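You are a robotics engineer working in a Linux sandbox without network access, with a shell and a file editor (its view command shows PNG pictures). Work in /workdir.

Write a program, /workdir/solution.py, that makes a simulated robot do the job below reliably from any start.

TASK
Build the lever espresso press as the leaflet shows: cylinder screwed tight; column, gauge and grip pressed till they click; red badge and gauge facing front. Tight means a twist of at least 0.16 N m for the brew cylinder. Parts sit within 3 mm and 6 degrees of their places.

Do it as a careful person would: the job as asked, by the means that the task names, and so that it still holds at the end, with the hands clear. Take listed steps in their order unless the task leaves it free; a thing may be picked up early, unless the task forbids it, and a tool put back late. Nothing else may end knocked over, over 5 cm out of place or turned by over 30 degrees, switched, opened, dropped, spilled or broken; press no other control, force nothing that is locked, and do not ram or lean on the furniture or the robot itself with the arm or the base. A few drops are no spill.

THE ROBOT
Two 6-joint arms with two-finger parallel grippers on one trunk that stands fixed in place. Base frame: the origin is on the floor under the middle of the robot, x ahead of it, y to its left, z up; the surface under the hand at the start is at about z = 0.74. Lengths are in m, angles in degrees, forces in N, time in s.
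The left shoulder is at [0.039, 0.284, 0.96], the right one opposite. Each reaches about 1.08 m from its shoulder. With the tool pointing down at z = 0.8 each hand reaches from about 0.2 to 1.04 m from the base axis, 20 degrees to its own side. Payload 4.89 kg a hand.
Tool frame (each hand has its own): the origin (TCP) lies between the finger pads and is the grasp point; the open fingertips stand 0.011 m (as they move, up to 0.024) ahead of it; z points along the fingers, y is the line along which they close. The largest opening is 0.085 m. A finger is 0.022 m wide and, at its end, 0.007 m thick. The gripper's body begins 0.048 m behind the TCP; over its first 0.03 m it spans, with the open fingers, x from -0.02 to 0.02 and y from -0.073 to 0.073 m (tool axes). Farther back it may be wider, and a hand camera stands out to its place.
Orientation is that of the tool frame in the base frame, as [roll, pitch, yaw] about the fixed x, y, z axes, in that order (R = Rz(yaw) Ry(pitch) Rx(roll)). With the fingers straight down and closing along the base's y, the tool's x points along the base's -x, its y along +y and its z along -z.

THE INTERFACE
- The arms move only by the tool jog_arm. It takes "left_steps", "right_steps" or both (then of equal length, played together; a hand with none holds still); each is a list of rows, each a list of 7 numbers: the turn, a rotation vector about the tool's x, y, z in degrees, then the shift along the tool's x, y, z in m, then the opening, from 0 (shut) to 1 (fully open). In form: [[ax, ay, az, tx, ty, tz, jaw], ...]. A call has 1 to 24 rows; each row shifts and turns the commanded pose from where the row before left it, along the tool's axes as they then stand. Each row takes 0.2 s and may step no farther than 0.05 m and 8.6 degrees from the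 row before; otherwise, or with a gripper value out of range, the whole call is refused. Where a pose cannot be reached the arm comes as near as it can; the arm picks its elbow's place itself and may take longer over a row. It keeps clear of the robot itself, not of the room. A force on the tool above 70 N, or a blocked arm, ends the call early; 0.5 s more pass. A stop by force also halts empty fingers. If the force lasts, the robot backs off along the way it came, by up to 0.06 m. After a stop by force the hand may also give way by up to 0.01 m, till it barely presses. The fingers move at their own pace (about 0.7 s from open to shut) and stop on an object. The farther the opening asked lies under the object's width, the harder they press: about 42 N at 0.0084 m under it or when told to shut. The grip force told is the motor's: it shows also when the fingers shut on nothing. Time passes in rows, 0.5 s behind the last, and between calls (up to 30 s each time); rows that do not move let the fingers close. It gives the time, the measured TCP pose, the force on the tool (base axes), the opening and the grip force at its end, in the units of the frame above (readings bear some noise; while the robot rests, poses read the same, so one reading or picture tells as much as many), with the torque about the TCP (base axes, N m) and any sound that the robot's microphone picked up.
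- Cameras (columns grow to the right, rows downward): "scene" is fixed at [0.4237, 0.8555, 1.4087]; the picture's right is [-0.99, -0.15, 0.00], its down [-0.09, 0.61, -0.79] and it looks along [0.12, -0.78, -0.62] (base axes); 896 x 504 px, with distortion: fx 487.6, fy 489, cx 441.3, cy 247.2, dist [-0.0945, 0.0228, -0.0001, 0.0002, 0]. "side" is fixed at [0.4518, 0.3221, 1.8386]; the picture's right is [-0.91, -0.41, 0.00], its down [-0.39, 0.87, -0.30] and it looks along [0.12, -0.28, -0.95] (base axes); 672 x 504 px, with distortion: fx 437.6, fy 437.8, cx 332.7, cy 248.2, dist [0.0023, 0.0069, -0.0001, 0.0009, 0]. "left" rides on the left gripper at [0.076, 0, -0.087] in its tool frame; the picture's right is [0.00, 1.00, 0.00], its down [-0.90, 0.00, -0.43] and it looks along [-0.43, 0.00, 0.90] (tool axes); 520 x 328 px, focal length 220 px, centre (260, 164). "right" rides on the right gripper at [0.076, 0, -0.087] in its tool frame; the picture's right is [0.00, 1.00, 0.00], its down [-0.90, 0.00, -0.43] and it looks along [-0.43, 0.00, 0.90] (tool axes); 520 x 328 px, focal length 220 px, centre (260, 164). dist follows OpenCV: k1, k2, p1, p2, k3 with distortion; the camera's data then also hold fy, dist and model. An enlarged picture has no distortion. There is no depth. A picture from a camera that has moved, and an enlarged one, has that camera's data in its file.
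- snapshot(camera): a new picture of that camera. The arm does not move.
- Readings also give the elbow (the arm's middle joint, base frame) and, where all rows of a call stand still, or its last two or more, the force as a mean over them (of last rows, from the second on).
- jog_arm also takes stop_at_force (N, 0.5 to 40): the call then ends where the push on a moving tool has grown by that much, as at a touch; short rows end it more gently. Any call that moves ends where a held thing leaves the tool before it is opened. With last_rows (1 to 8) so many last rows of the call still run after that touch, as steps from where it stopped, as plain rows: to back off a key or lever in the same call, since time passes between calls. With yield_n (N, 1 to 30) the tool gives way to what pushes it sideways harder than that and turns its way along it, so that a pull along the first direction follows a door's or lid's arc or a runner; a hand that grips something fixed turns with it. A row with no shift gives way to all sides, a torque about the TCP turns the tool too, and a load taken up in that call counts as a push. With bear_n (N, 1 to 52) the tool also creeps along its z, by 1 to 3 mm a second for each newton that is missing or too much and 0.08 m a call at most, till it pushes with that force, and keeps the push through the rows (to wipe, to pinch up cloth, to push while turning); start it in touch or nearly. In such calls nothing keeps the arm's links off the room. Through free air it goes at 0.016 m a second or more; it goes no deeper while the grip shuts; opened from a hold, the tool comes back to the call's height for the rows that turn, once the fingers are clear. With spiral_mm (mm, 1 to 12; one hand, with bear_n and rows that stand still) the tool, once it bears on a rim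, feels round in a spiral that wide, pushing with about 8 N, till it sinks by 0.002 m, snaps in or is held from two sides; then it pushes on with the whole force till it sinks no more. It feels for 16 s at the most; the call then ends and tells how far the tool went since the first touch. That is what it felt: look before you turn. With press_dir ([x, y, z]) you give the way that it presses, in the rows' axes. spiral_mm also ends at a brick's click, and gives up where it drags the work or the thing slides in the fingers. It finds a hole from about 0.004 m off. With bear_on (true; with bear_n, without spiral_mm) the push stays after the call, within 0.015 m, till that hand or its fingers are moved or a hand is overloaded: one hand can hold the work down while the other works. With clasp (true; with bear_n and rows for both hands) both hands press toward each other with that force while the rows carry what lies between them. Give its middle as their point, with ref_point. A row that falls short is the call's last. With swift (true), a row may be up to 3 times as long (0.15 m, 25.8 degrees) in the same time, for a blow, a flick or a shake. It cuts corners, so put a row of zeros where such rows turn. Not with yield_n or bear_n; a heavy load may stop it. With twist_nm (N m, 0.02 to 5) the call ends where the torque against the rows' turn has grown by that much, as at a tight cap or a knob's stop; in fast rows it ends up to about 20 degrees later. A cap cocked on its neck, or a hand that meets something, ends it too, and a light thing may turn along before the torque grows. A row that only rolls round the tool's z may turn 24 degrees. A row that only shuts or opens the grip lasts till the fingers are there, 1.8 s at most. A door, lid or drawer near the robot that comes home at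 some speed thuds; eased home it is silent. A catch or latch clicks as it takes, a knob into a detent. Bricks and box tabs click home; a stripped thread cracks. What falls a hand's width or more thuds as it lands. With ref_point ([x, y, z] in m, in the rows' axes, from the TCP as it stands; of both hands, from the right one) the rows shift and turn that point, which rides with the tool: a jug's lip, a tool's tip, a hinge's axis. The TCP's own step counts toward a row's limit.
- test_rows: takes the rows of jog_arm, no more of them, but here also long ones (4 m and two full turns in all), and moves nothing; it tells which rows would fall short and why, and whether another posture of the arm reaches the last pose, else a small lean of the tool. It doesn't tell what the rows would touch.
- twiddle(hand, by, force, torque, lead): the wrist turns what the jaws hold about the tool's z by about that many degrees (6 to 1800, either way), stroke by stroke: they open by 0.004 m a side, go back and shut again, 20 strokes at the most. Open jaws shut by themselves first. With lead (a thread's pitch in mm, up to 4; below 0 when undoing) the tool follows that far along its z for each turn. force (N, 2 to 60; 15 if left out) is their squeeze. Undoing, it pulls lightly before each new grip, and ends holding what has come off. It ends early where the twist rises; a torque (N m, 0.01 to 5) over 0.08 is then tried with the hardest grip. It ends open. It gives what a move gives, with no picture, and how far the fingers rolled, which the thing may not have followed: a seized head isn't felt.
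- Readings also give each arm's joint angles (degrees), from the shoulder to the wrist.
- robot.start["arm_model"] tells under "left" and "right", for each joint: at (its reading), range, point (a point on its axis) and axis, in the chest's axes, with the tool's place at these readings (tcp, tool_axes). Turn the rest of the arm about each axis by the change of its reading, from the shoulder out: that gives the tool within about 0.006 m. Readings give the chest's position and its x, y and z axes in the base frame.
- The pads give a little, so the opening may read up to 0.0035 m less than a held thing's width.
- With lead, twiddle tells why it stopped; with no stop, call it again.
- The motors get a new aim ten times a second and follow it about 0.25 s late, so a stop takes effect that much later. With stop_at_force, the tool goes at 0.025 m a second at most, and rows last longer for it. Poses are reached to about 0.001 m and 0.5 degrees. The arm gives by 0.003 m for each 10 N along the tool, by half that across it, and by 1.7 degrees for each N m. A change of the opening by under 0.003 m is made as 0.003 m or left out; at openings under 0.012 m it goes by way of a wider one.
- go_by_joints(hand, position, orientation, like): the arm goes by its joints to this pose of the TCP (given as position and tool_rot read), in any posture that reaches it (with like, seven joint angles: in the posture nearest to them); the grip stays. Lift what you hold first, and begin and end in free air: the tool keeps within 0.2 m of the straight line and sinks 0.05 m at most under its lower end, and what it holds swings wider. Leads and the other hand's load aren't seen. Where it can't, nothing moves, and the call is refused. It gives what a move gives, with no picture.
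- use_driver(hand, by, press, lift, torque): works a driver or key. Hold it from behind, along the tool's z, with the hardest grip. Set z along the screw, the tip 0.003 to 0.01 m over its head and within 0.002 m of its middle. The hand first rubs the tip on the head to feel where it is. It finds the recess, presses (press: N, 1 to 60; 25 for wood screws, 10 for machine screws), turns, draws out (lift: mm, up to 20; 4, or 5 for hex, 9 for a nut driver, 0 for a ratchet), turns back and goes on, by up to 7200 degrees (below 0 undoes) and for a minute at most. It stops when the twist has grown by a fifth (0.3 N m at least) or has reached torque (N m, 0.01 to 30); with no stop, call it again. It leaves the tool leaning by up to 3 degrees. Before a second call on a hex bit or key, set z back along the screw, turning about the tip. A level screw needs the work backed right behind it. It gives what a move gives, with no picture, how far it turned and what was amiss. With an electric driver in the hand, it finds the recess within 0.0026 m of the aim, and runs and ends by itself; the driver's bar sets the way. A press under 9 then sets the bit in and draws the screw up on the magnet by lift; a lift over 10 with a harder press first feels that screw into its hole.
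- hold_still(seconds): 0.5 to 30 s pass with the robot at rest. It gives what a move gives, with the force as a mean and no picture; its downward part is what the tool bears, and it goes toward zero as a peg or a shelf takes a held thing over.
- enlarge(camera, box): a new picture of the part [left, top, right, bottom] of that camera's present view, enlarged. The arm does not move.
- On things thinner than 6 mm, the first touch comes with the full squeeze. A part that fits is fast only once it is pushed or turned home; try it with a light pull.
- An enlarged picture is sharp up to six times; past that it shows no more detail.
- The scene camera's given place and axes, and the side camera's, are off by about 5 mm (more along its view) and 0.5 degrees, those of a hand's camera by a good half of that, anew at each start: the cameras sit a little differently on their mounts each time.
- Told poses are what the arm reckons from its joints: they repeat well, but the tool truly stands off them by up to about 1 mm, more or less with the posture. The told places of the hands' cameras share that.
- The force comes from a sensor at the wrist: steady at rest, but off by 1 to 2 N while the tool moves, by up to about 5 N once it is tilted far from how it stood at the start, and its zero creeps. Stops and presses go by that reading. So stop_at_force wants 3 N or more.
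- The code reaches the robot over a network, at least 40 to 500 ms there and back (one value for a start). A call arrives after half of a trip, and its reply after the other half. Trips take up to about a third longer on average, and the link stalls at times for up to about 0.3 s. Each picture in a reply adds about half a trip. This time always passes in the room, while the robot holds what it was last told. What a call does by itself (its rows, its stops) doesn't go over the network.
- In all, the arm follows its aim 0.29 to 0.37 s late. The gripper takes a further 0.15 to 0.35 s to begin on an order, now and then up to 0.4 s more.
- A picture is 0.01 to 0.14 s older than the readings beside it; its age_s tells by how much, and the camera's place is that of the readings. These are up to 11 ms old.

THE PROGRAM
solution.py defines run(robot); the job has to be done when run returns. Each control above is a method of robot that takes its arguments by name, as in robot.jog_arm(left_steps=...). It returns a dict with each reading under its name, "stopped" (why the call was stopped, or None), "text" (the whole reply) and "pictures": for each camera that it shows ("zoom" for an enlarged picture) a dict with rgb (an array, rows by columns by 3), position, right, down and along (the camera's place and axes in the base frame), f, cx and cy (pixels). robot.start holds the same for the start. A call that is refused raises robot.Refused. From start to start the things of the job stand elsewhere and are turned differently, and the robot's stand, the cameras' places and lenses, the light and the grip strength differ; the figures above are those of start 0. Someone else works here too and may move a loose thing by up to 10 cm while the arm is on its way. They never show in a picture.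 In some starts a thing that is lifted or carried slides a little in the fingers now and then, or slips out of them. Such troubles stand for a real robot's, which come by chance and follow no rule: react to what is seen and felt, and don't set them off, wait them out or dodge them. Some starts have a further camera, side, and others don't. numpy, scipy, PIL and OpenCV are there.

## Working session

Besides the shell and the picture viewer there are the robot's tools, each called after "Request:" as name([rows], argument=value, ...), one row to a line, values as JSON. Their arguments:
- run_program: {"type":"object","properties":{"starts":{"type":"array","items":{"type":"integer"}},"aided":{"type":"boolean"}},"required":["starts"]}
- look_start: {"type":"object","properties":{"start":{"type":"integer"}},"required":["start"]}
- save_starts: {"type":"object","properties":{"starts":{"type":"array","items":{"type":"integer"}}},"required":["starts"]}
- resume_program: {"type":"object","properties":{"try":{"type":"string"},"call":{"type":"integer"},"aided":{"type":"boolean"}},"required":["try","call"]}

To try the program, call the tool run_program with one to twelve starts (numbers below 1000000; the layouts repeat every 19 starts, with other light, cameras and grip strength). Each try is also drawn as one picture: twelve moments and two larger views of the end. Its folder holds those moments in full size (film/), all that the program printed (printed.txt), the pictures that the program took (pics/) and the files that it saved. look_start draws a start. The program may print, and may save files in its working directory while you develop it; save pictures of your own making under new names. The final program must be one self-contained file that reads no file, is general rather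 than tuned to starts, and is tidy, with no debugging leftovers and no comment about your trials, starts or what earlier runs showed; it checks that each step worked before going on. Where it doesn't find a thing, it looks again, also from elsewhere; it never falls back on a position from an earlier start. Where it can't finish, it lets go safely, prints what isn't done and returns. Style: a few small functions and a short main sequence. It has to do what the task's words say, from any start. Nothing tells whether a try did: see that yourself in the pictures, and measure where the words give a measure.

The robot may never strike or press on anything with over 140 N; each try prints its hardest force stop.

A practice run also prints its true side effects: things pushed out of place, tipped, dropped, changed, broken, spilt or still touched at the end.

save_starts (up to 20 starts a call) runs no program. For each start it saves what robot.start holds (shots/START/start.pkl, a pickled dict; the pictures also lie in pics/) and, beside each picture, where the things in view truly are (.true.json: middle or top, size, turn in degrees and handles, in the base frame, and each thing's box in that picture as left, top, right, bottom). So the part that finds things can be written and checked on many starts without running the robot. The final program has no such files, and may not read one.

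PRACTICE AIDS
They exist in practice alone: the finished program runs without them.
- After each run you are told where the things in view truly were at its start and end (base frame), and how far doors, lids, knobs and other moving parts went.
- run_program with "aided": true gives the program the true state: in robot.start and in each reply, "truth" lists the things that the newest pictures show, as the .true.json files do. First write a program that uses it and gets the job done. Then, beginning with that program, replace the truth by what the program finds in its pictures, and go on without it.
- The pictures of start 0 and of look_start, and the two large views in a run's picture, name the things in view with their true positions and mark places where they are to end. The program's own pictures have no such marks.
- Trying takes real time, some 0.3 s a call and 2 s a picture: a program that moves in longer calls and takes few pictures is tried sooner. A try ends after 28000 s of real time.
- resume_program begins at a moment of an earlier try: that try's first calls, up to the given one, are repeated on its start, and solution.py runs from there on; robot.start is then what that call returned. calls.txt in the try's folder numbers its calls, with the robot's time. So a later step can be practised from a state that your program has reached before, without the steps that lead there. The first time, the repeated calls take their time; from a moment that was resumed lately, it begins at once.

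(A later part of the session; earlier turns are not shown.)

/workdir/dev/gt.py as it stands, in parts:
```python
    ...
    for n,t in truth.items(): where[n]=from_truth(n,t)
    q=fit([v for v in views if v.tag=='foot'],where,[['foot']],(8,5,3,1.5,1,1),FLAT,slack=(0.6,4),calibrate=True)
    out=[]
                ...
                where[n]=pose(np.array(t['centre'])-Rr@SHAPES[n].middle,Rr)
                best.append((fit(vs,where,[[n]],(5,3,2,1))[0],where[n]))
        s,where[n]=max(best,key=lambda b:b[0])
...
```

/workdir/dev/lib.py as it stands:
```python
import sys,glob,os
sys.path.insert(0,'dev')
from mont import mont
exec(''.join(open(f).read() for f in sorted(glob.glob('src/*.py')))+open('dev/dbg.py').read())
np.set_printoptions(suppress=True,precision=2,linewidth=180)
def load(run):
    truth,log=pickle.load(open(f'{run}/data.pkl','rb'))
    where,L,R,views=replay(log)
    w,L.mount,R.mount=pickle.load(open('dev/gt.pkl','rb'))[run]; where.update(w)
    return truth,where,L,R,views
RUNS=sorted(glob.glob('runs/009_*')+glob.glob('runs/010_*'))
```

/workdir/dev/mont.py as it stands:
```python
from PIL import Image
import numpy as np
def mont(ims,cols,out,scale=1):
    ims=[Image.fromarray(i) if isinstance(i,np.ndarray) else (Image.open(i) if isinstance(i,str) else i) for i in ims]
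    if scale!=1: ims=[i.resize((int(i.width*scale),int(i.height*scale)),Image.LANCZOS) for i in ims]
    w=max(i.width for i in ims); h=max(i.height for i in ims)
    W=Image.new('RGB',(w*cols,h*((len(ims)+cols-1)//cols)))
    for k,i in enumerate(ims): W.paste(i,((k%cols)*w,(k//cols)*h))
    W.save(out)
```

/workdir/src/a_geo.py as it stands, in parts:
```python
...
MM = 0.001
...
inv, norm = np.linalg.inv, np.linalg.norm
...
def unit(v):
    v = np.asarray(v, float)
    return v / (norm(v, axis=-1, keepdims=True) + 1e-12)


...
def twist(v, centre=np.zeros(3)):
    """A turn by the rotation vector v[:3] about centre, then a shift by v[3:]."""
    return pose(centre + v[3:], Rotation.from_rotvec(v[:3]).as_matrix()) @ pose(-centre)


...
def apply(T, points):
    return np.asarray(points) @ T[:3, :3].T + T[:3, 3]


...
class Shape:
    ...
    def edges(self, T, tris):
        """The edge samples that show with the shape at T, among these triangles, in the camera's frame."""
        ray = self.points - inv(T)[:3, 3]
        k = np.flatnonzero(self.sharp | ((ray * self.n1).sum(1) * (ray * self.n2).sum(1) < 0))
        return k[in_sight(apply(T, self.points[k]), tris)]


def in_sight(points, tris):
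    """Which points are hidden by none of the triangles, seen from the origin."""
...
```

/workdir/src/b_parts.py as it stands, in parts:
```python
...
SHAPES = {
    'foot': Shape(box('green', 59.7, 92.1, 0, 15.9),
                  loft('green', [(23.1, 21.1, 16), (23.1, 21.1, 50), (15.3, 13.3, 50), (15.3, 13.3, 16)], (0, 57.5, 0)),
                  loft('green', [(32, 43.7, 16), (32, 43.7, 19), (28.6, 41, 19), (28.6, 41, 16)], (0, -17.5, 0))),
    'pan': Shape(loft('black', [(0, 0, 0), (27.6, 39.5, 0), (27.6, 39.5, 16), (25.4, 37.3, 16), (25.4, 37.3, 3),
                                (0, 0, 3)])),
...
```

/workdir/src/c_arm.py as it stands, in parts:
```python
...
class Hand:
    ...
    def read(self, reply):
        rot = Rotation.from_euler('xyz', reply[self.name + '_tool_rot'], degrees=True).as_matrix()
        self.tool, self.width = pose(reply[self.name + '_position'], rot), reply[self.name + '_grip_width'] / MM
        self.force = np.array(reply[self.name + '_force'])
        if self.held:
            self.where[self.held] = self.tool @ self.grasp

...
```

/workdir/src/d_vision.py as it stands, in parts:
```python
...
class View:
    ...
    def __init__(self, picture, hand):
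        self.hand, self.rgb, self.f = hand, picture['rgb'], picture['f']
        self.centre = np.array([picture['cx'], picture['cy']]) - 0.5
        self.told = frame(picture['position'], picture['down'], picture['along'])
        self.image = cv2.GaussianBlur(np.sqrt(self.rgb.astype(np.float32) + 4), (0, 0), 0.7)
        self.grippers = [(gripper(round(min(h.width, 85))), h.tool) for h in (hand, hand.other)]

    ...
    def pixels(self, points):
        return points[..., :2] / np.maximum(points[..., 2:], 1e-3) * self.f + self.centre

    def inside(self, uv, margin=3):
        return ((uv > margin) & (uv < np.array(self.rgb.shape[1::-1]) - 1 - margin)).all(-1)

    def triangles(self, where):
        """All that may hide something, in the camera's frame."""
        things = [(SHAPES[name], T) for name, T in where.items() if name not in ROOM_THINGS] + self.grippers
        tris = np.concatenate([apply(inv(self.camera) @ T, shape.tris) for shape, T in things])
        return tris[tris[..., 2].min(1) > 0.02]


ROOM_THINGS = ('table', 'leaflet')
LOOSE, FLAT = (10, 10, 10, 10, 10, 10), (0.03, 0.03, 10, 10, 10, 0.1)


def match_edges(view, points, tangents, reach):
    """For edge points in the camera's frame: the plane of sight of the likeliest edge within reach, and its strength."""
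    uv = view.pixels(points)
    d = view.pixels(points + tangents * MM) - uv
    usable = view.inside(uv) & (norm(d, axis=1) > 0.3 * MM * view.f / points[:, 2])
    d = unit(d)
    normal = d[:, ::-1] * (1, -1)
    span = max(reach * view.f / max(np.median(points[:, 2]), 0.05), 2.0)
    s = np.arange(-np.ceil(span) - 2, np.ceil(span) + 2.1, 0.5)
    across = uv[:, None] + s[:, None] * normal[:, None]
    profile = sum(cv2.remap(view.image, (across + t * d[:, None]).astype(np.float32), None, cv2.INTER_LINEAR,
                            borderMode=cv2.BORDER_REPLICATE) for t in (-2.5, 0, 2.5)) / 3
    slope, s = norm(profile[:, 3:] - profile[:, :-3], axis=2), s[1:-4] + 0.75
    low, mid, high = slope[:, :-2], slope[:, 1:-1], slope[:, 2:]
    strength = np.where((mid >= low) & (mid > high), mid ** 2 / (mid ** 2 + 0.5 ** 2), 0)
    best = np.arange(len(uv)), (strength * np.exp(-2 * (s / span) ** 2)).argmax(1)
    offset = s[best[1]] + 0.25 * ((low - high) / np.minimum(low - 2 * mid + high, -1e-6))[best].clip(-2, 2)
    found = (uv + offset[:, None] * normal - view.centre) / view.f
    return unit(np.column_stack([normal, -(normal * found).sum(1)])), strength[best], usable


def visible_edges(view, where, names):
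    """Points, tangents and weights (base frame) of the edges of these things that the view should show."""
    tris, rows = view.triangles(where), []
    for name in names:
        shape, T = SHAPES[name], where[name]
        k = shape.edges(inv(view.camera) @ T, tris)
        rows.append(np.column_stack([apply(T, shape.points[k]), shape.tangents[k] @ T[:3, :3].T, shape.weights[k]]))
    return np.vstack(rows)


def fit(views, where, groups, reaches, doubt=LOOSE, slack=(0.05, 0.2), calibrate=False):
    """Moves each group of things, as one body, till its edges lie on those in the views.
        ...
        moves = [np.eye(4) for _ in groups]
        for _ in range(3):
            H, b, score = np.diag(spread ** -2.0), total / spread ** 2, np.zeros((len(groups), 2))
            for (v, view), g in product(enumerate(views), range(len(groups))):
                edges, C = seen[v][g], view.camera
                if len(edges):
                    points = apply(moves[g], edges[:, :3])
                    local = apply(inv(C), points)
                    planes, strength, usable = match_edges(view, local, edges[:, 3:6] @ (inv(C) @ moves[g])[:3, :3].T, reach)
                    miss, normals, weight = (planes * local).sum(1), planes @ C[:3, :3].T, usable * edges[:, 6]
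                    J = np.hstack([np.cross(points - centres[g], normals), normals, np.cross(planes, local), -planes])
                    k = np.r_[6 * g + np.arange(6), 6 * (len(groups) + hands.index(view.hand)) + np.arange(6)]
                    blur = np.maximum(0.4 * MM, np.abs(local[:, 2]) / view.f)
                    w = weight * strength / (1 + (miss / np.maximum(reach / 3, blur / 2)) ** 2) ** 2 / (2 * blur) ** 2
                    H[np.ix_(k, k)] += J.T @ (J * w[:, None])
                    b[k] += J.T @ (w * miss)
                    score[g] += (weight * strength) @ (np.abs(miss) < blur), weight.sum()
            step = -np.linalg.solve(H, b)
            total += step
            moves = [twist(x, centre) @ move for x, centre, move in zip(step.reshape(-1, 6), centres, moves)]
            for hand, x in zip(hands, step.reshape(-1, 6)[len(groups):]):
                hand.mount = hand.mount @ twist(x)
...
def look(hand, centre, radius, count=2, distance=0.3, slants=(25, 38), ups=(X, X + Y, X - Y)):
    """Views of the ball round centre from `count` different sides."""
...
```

View /workdir/tmp.png

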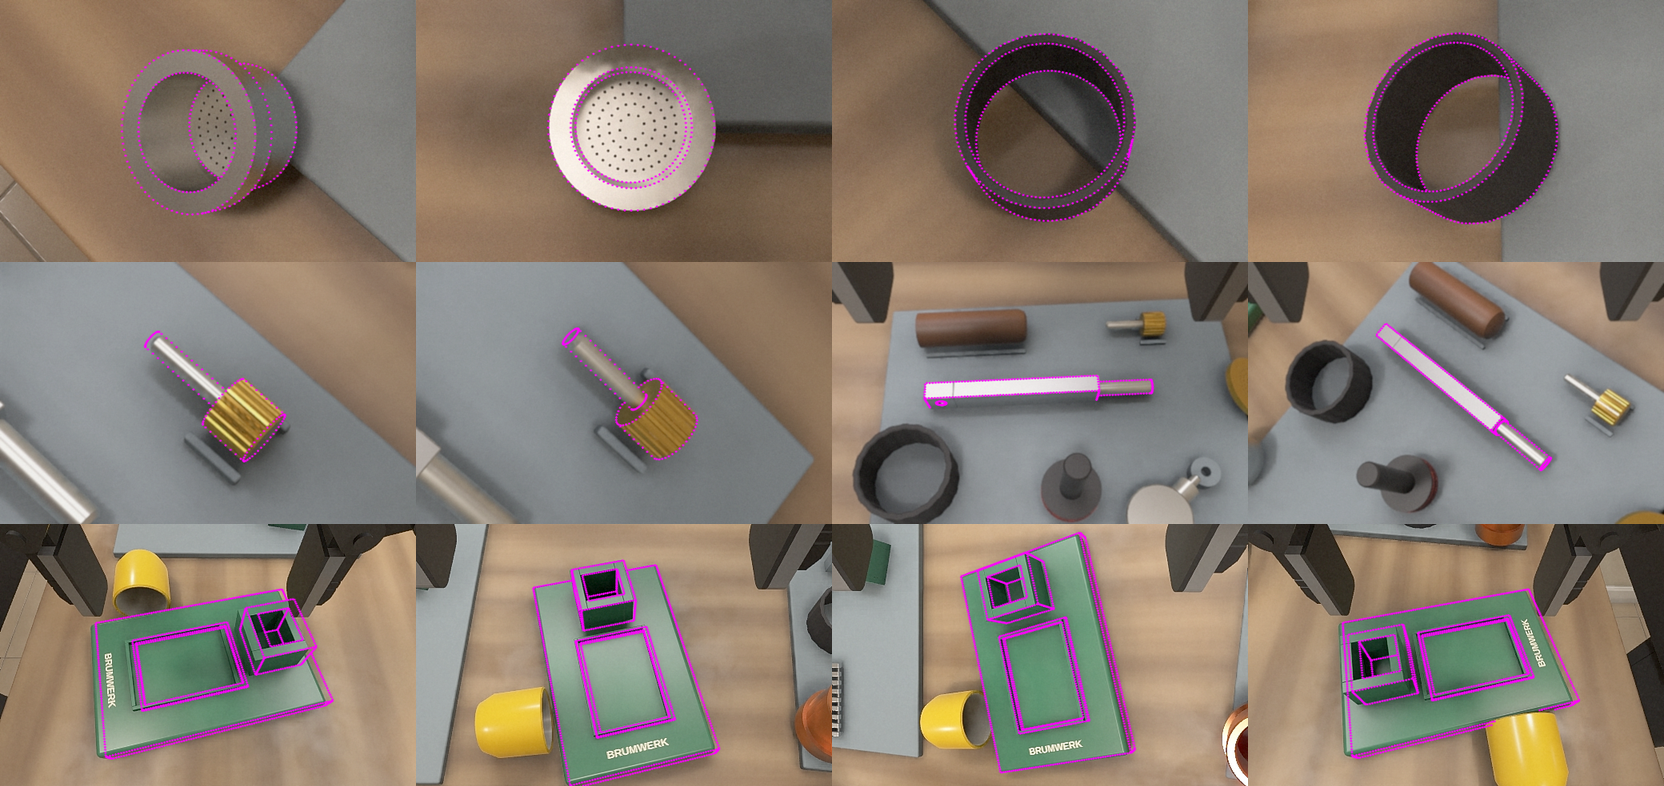

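```bash
cd /workdir; python3 - <<'E'
p='src/d_vision.py'; s=open(p).read()
a=s.index('def match_edges'); b=s.index('def visible_edges')
s=s[:a]+'''def edge_profiles(view, uv, along, span):
    """Offsets s (px) across the edges at uv and, for each edge and offset, how steeply the picture changes there."""
    s = np.arange(-np.ceil(span) - 2, np.ceil(span) + 2.1, 0.5)
    across = uv[:, None] + s[:, None] * (along[:, ::-1] * (1, -1))[:, None]
    profile = sum(cv2.remap(view.image, (across + t * along[:, None]).astype(np.float32), None, cv2.INTER_LINEAR,
                            borderMode=cv2.BORDER_REPLICATE) for t in (-3, -1, 1, 3)) / 4
    return s[:-4] + 1, norm(profile[:, 4:] - profile[:, :-4], axis=2) / view.grain


def match_edges(view, points, tangents, weights, reach):
    """Pairs edge points (camera frame) with edges in the picture: their planes of sight, strength and weight."""
    uv = view.pixels(points)
    along = view.pixels(points + tangents * MM) - uv
    weights = weights * view.inside(uv) * (norm(along, axis=1) > 0.3 * MM * view.f / points[:, 2])
    span = max(reach * view.f / max(np.median(points[:, 2]), 0.05), 2.5)
    normal, rows = unit(along[:, ::-1] * (1, -1)), np.arange(len(uv))
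    s, slope = edge_profiles(view, uv, unit(along), span)
    s, low, mid, high = s[1:-1], slope[:, :-2], slope[:, 1:-1], slope[:, 2:]
    peaks = np.where((mid >= low) & (mid > high), mid ** 2 / (mid ** 2 + 1), 0).astype(np.float32)
    # The slide of the whole outline that meets the most edges tells each point where to look.
    blurred = cv2.GaussianBlur(cv2.dilate(peaks, np.ones((1, int(span / 4) * 2 + 1))), (0, 1), 1 + span / 5)
    offsets = SLIDES * span @ normal.T
    support = blurred[rows, np.rint((offsets - s[0]) * 2).astype(int).clip(0, len(s) - 1)] @ weights
    expected = offsets[(support * (1 - 0.15 * (SLIDES ** 2).sum(1))).argmax()]
    best = rows, (peaks * np.exp(-6 * ((s - expected[:, None]) / span) ** 2)).argmax(1)
    offset = s[best[1]] + 0.25 * ((low - high) / np.minimum(low - 2 * mid + high, -1e-6))[best].clip(-2, 2)
    found = (uv + offset[:, None] * normal - view.centre) / view.f
    strength = peaks[best] / (1 + (3 * (offset - expected) / span) ** 2) ** 2
    return unit(np.column_stack([normal, -(normal * found).sum(1)])), peaks[best], weights, strength


'''+s[b:]
s=s.replace("(0, 0), 0.7)\n","(0, 0), 0.8)\n        self.grain = GA + GB * np.median(norm(self.image[:, 2:] - self.image[:, :-2], axis=2))\n")
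s=s.replace("LOOSE, FLAT =","GA, GB = 0.15, 1.0\nSLIDES = np.array([s for s in product(np.linspace(-1, 1, 15), repeat=2) if norm(s) < 1.01])\nLOOSE, FLAT =")
s=s.replace("""                    planes, strength, usable = match_edges(view, local, edges[:, 3:6] @ (inv(C) @ moves[g])[:3, :3].T, reach)
                    miss, normals, weight = (planes * local).sum(1), planes @ C[:3, :3].T, usable * edges[:, 6]
""","""                    planes, strength, weight, trust = match_edges(view, local, edges[:, 3:6] @ (inv(C) @ moves[g])[:3, :3].T, edges[:, 6], reach)
                    miss, normals = (planes * local).sum(1), planes @ C[:3, :3].T
""").replace("w = weight * strength / (1 + (miss / np.maximum(reach / 3, blur / 2)) ** 2) ** 2 / (2 * blur) ** 2","w = weight * trust / (2 * blur) ** 2")
open(p,'w').write(s)
E
cat > dev/pert.py <<'E'
exec(open('dev/lib.py').read())
for a in sys.argv[1:]: exec(a)
rng=np.random.default_rng(0); res={}; t0=time.time()
for run in RUNS:
    truth,where,L,R,views=load(run)
    for n in list(where):
        vs=[v for v in views if v.tag==n]
        if not vs or n=='foot': continue
        T0=where[n]; c=apply(T0,SHAPES[n].middle)
        for k in range(3):
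            where[n]=twist(np.r_[rng.normal(0,0.07*min(1,0.04/SHAPES[n].radius),3),rng.normal(0,0.002,3)+truth[n]['centre']-c],c)@T0
            q=fit(vs,where,[[n]],(7,4,2,1))[0]
            e=norm(apply(where[n],SHAPES[n].middle)-truth[n]['centre'])*1000
            res.setdefault(n,[]).append((e,q))
        where[n]=T0
for n,r in res.items():
    r=np.array(r); print(n.ljust(9),'bad',(r[:,0]>2.6).sum(),'med %.2f'%np.median(r[:,0]),'q ok',np.sort(r[r[:,0]<=2.6,1])[[0,3,-1]],'q bad',r[r[:,0]>2.6].T[:,:6].round(2).tolist())
print(time.time()-t0,[round(float(v.grain),2) for v in views[::6]])
E
sed -i 's/(8,5,3,1.5,1,1),FLAT/(16,10,5,3,1.5,1),FLAT/' dev/gt.py; python3 dev/gt.py | head -11; python3 dev/pert.py
```

```text
runs/009_start0 [0.73] L [-0.75  0.53  0.08] R [-0.54  0.5  -0.87] foot [-0.19  0.99 -0.  ] ['table']
runs/009_start7 [0.64] L [-0.81  0.46  0.64] R [-0.92  0.03 -0.21] foot [-0.75  0.1   0.15] ['table']
runs/010_start1 [0.68] L [-0.18 -0.73 -0.06] R [ 0.08 -0.31  0.26] foot [-0.19 -0.23  0.14] ['table']
runs/010_start10 [0.74] L [-1.18  0.29  0.52] R [-0.32 -0.21 -0.3 ] foot [ 0.04 -0.62  0.48] ['table']
runs/010_start2 [0.67] L [ 0.01 -0.61  0.78] R [ 0.02  0.43 -0.1 ] foot [ 0.69 -0.13  0.02] ['leaflet', 'table']
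runs/010_start3 [0.65] L [-0.22 -0.24  1.09] R [0.38 0.21 0.03] foot [-0.07  0.11  0.08] ['table']
runs/010_start4 [0.66] L [ 0.67 -0.35  0.02] R [0.61 0.09 0.33] foot [ 1.04 -0.03  0.14] ['table']
runs/010_start5 [0.71] L [0.2  0.39 0.66] R [-0.03 -0.07 -0.57] foot [-0.44 -0.36  0.01] ['table']
runs/010_start6 [0.73] L [-0.42  0.15  0.26] R [ 0.56 -0.24  0.11] foot [0.1  0.44 0.06] ['table']
runs/010_start8 [0.72] L [-0.56  0.23  0.43] R [-0.21 -0.13 -0.06] foot [-0.43  0.25 -0.05] ['table']
runs/010_start9 [0.68] L [ 0.81  0.33 -0.04] R [-0.09 -1.19 -0.13] foot [ 0.71 -0.35  0.19] ['table']
pan       bad 3 med 0.97 q ok [0.44 0.54 0.84] q bad [[2.64, 2.66, 3.59], [0.83, 0.83, 0.62]]
grate     bad 8 med 1.13 q ok [0.77 0.82 0.92] q bad [[8.74, 7.21, 4.04, 6.73, 3.84, 2.7], [0.36, 0.38, 0.53, 0.39, 0.8, 0.56]]
beaker    bad 3 med 1.00 q ok [0.65 0.74 0.86] q bad [[3.0, 2.76, 3.35], [0.39, 0.33, 0.31]]
arm       bad 8 med 1.33 q ok [0.56 0.79 0.84] q bad [[3.5, 3.6, 2.85, 4.01, 3.27, 4.87], [0.55, 0.6, 0.56, 0.51, 0.58, 0.39]]
basket    bad 0 med 1.01 q ok [0.56 0.83 0.88] q bad [[], []]
plate     bad 0 med 0.82 q ok [0.49 0.81 0.92] q bad [[], []]
sleeve    bad 0 med 0.65 q ok [0.83 0.84 0.89] q bad [[], []]
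piston    bad 2 med 0.73 q ok [0.6  0.79 0.94] q bad [[3.88, 2.69], [0.44, 0.76]]
lever     bad 7 med 1.62 q ok [0.56 0.8  0.87] q bad [[8.69, 4.95, 8.63, 5.45, 6.6, 3.0], [0.38, 0.33, 0.37, 0.43, 0.54, 0.7]]
pin       bad 18 med 2.87 q ok [0.56 0.75 0.82] q bad [[3.13, 2.77, 4.56, 3.35, 7.36, 3.55], [0.57, 0.74, 0.57, 0.6, 0.82, 0.64]]
column    bad 7 med 1.14 q ok [0.46 0.81 0.9 ] q bad [[5.94, 3.19, 5.77, 2.71, 4.22, 7.13], [0.52, 0.46, 0.58, 0.41, 0.53, 0.45]]
cylinder  bad 3 med 1.07 q ok [0.52 0.55 0.89] q bad [[6.0, 3.67, 2.76], [0.4, 0.52, 0.48]]
gauge     bad 1 med 0.93 q ok [0.66 0.76 0.88] q bad [[3.46], [0.76]]
grip      bad 18 med 3.11 q ok [0.37 0.81 0.9 ] q bad [[7.11, 7.72, 3.11, 6.15, 5.4, 2.7], [0.27, 0.39, 0.36, 0.43, 0.51, 0.47]]
56.2936007976532 [0.25, 0.26, 0.27, 0.22, 0.23, 0.22, 0.24, 0.25]
```

```bash
cd /workdir; sed -i "s/if not vs or n=='foot': continue/if len(vs)<2 or n=='foot': continue/" dev/pert.py; python3 - <<'E'
exec(open('dev/lib.py').read())
for n in ['lever','pin','grip']:
    out=[]
    for run in RUNS:
        truth,where,L,R,views=load(run)
        vs=[v for v in views if v.tag==n]
        out.append((len(vs),round(float(norm(apply(where[n],SHAPES[n].middle)-truth[n]['centre'])*1000),1)))
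    print(n,out)
E
python3 dev/pert.py | cut -c1-150
```

```text
lever [(2, 1.8), (2, 1.8), (2, 0.6), (2, 0.8), (2, 0.6), (2, 1.4), (2, 0.7), (2, 1.6), (2, 1.1), (2, 0.7), (2, 2.0)]
pin [(2, 2.6), (1, 3.5), (1, 3.4), (1, 4.8), (1, 0.8), (2, 1.2), (2, 0.9), (2, 1.5), (1, 5.5), (1, 6.0), (1, 3.2)]
grip [(2, 1.5), (1, 1.6), (1, 1.4), (1, 1.1), (1, 0.9), (2, 0.5), (2, 1.2), (2, 0.7), (1, 1.1), (1, 0.9), (1, 1.2)]
pan       bad 8 med 1.30 q ok [0.42 0.63 0.84] q bad [[6.58, 2.75, 2.74, 3.47, 4.71, 3.24], [0.51, 0.82, 0.84, 0.38, 0.4, 0.47]]
grate     bad 3 med 0.96 q ok [0.39 0.82 0.92] q bad [[7.12, 8.54, 4.4], [0.5, 0.72, 0.5]]
beaker    bad 3 med 1.00 q ok [0.54 0.74 0.86] q bad [[3.0, 2.76, 3.35], [0.39, 0.33, 0.31]]
arm       bad 3 med 1.17 q ok [0.51 0.79 0.84] q bad [[3.5, 7.22, 7.35], [0.55, 0.45, 0.44]]
basket    bad 0 med 1.01 q ok [0.53 0.82 0.89] q bad [[], []]
sleeve    bad 0 med 0.67 q ok [0.58 0.84 0.89] q bad [[], []]
piston    bad 2 med 0.70 q ok [0.68 0.83 0.94] q bad [[3.11, 3.05], [0.53, 0.52]]
lever     bad 5 med 1.64 q ok [0.58 0.78 0.88] q bad [[4.04, 3.28, 2.75, 4.2, 6.83], [0.77, 0.62, 0.63, 0.64, 0.39]]
pin       bad 3 med 1.64 q ok [0.53 0.71 0.81] q bad [[2.76, 4.76, 3.9], [0.74, 0.45, 0.52]]
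column    bad 9 med 1.15 q ok [0.81 0.82 0.9 ] q bad [[5.55, 2.72, 5.74, 3.4, 4.71, 4.56], [0.6, 0.65, 0.38, 0.4, 0.39, 0.44]]
cylinder  bad 4 med 0.82 q ok [0.47 0.83 0.89] q bad [[3.37, 3.14, 2.82, 2.92], [0.46, 0.55, 0.49, 0.49]]
gauge     bad 0 med 0.93 q ok [0.73 0.77 0.88] q bad [[], []]
grip      bad 7 med 3.53 q ok [0.87 0.88 0.9 ] q bad [[4.85, 12.02, 4.25, 4.45, 2.82, 9.89], [0.29, 0.35, 0.35, 0.37, 0.28, 0.34]]
plate     bad 0 med 0.82 q ok [0.49 0.86 0.92] q bad [[], []]
42.04599905014038 [0.25, 0.26, 0.27, 0.22, 0.23, 0.22, 0.24, 0.25]
```

```bash
cd /workdir; python3 - <<'E'
s=open('dev/pert.py').read()
s=s[:s.index('for n,r in res')]+'''A=np.vstack(list(res.values())); print(sys.argv[1:],{n:int((np.array(r)[:,0]>2.8).sum()) for n,r in res.items()},'total',(A[:,0]>2.8).sum(),len(A),np.percentile(A[A[:,0]<1.5,1],[3,10,50]),np.percentile(A[A[:,0]>3.5,1],[50,90,100]),round(time.time()-t0))
'''
s=s.replace("for a in sys.argv","RE=(7,4,2,1)\nfor a in sys.argv").replace("[[n]],(7,4,2,1)","[[n]],RE")
open('dev/pert.py','w').write(s)
E
(python3 dev/pert.py "GA,GB=0.3,2" & python3 dev/pert.py "GA,GB=0.6,4"; wait;  python3 dev/pert.py "GA,GB=0.3,2" "RE=(12,7,4,2,1)" & python3 dev/pert.py "GA,GB=0.3,2" "RE=(7,7,4,4,2,1)"; wait)
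```

```text
['GA,GB=0.3,2'] {'pan': 1, 'grate': 3, 'beaker': 2, 'arm': 3, 'basket': 0, 'sleeve': 0, 'piston': 0, 'lever': 1, 'pin': 0, 'column': 8, 'cylinder': 2, 'gauge': 0, 'grip': 2, 'plate': 0} total 22 402 [0.55 0.7  0.79] [0.43 0.55 0.68] 76
['GA,GB=0.6,4'] {'pan': 2, 'grate': 3, 'beaker': 1, 'arm': 1, 'basket': 0, 'sleeve': 0, 'piston': 0, 'lever': 3, 'pin': 0, 'column': 5, 'cylinder': 0, 'gauge': 0, 'grip': 1, 'plate': 0} total 16 402 [0.54 0.6  0.7 ] [0.38 0.59 0.65] 76
['GA,GB=0.3,2', 'RE=(12,7,4,2,1)'] {'pan': 0, 'grate': 5, 'beaker': 1, 'arm': 0, 'basket': 0, 'sleeve': 0, 'piston': 0, 'lever': 2, 'pin': 0, 'column': 4, 'cylinder': 0, 'gauge': 0, 'grip': 1, 'plate': 0} total 13 402 [0.68 0.71 0.8 ] [0.47 0.54 0.57] 103
['GA,GB=0.3,2', 'RE=(7,7,4,4,2,1)'] {'pan': 1, 'grate': 3, 'beaker': 2, 'arm': 0, 'basket': 0, 'sleeve': 0, 'piston': 0, 'lever': 1, 'pin': 0, 'column': 7, 'cylinder': 1, 'gauge': 0, 'grip': 1, 'plate': 0} total 16 402 [0.68 0.72 0.8 ] [0.46 0.58 0.74] 111
```

```bash
cd /workdir; sed -i 's/^GA, GB = .*/GA, GB = 0.4, 2.5/' src/d_vision.py; sed -i 's/(5,3,2,1))\[0\]/(8,5,3,2,1))[0]/' dev/gt.py; python3 dev/gt.py >/dev/null; cat > dev/col.py <<'E'
exec(open('dev/lib.py').read())
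S={}
for run in RUNS:
    truth,where,L,R,views=load(run)
    sv=[v for v in views if v.tag=='survey']
    ref={h:np.median(np.log(np.vstack([v.rgb.reshape(-1,3)[::50] for v in sv if v.hand is h])+4.),0) for h in(L,R)}
    print(run,np.exp(ref[L]),np.exp(ref[R]))
    for v in sv:
        tris=v.triangles(where); im=np.log(cv2.blur(v.rgb,(3,3))+4.)-ref[v.hand]
        for n in where:
            if n=='leaflet': continue
            s=SHAPES[n]; p=apply(inv(v.camera)@where[n],s.skin); uv=v.pixels(p)
            k=np.flatnonzero(v.inside(uv)&((s.normals@where[n][:3,:3].T)[:,2]>0.3))
            if len(k): k=k[in_sight(p[k],tris)]
            for c,x in zip(s.colours[k],im[uv[k,1].round().astype(int),uv[k,0].round().astype(int)]): S.setdefault(c if c not in('steel','black') else c+' '+n,[]).append(x)
        f=where['foot'][:3,3]; P=np.c_[np.random.uniform(f[0]-.05,f[0]+.15,200),np.random.uniform(-.45,.45,200),np.full(200,.74)]
        p=apply(inv(v.camera),P); uv=v.pixels(p); k=np.flatnonzero(v.inside(uv)); 
        if len(k): k=k[in_sight(p[k],tris)]; S.setdefault('wood',[]).extend(im[uv[k,1].round().astype(int),uv[k,0].round().astype(int)])
im=np.full((900,1400,3),255,np.uint8)
for c,x in S.items():
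    x=np.array(x); f=np.c_[x[:,0]-x[:,1],x[:,2]-x[:,1],x.mean(1)]
    print(c.ljust(13),len(x),*[np.percentile(f[:,i],[10,50,90]) for i in range(3)])
E
python3 dev/col.py
```

```text
runs/009_start0 [120. 102.  79.] [107.  90.  69.]
runs/009_start7 [122. 105.  80.] [119. 105.  83.]
runs/010_start1 [116.  98.  78.] [105.  87.  68.]
runs/010_start10 [168. 148. 113.] [164. 140. 107.]
runs/010_start2 [143. 122.  94.] [113.  99.  80.]
runs/010_start3 [132. 117.  98.] [123. 108.  88.]
runs/010_start4 [119. 105.  82.] [114.  99.  78.]
runs/010_start5 [148. 126.  98.] [131. 111.  87.]
runs/010_start6 [120. 109.  88.] [120. 105.  82.]
runs/010_start8 [118. 102.  79.] [118. 102.  80.]
runs/010_start9 [150. 128.  97.] [140. 122.  97.]
steel grate   2635 [-0.14 -0.11 -0.07] [0.16 0.2  0.24] [-0.06  0.39  0.73]
yellow        3204 [-0.04  0.07  0.16] [-1.28 -0.63  0.1 ] [-0.31  0.06  0.3 ]
board         33120 [-0.19 -0.17 -0.15] [0.21 0.23 0.25] [-0.15  0.19  0.34]
green         29382 [-0.63 -0.49 -0.32] [-0.09 -0.02  0.07] [-0.4  -0.09  0.19]
black pan     3510 [-0.11 -0.07 -0.04] [0.15 0.19 0.22] [-1.08 -0.73 -0.41]
black column  295 [-0.11 -0.08 -0.03] [0.14 0.19 0.22] [-0.88 -0.53 -0.19]
steel column  5741 [-0.14 -0.09 -0.05] [0.13 0.19 0.24] [0.01 0.4  0.81]
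grey          214 [-0.19 -0.17 -0.16] [0.22 0.23 0.25] [-0.12  0.2   0.34]
wood          3128 [0.05 0.09 0.12] [-0.09 -0.04  0.02] [-0.17  0.12  0.3 ]
brass         5971 [-0.1   0.12  0.23] [-0.8  -0.64 -0.11] [-0.41  0.09  0.6 ]
black sleeve  567 [-0.15 -0.1  -0.02] [0.13 0.19 0.22] [-1.08 -0.65 -0.31]
steel lever   2323 [-0.16 -0.12 -0.06] [0.12 0.19 0.24] [-0.03  0.48  0.86]
brown         2800 [0.04 0.23 0.3 ] [-0.15 -0.05  0.11] [-0.78 -0.31 -0.  ]
steel basket  1801 [-0.14 -0.08 -0.04] [0.09 0.16 0.21] [-0.12  0.36  0.79]
copper        1298 [0.08 0.38 0.54] [-0.35 -0.19  0.04] [-0.75 -0.27  0.3 ]
black piston  1855 [-0.12 -0.07  0.48] [0.02 0.17 0.21] [-1.13 -0.63 -0.24]
steel pin     1047 [-0.16 -0.12 -0.04] [0.08 0.18 0.23] [-0.22  0.17  0.57]
steel gauge   2723 [-0.14 -0.06 -0.01] [0.04 0.11 0.21] [-0.09  0.3   0.76]
```

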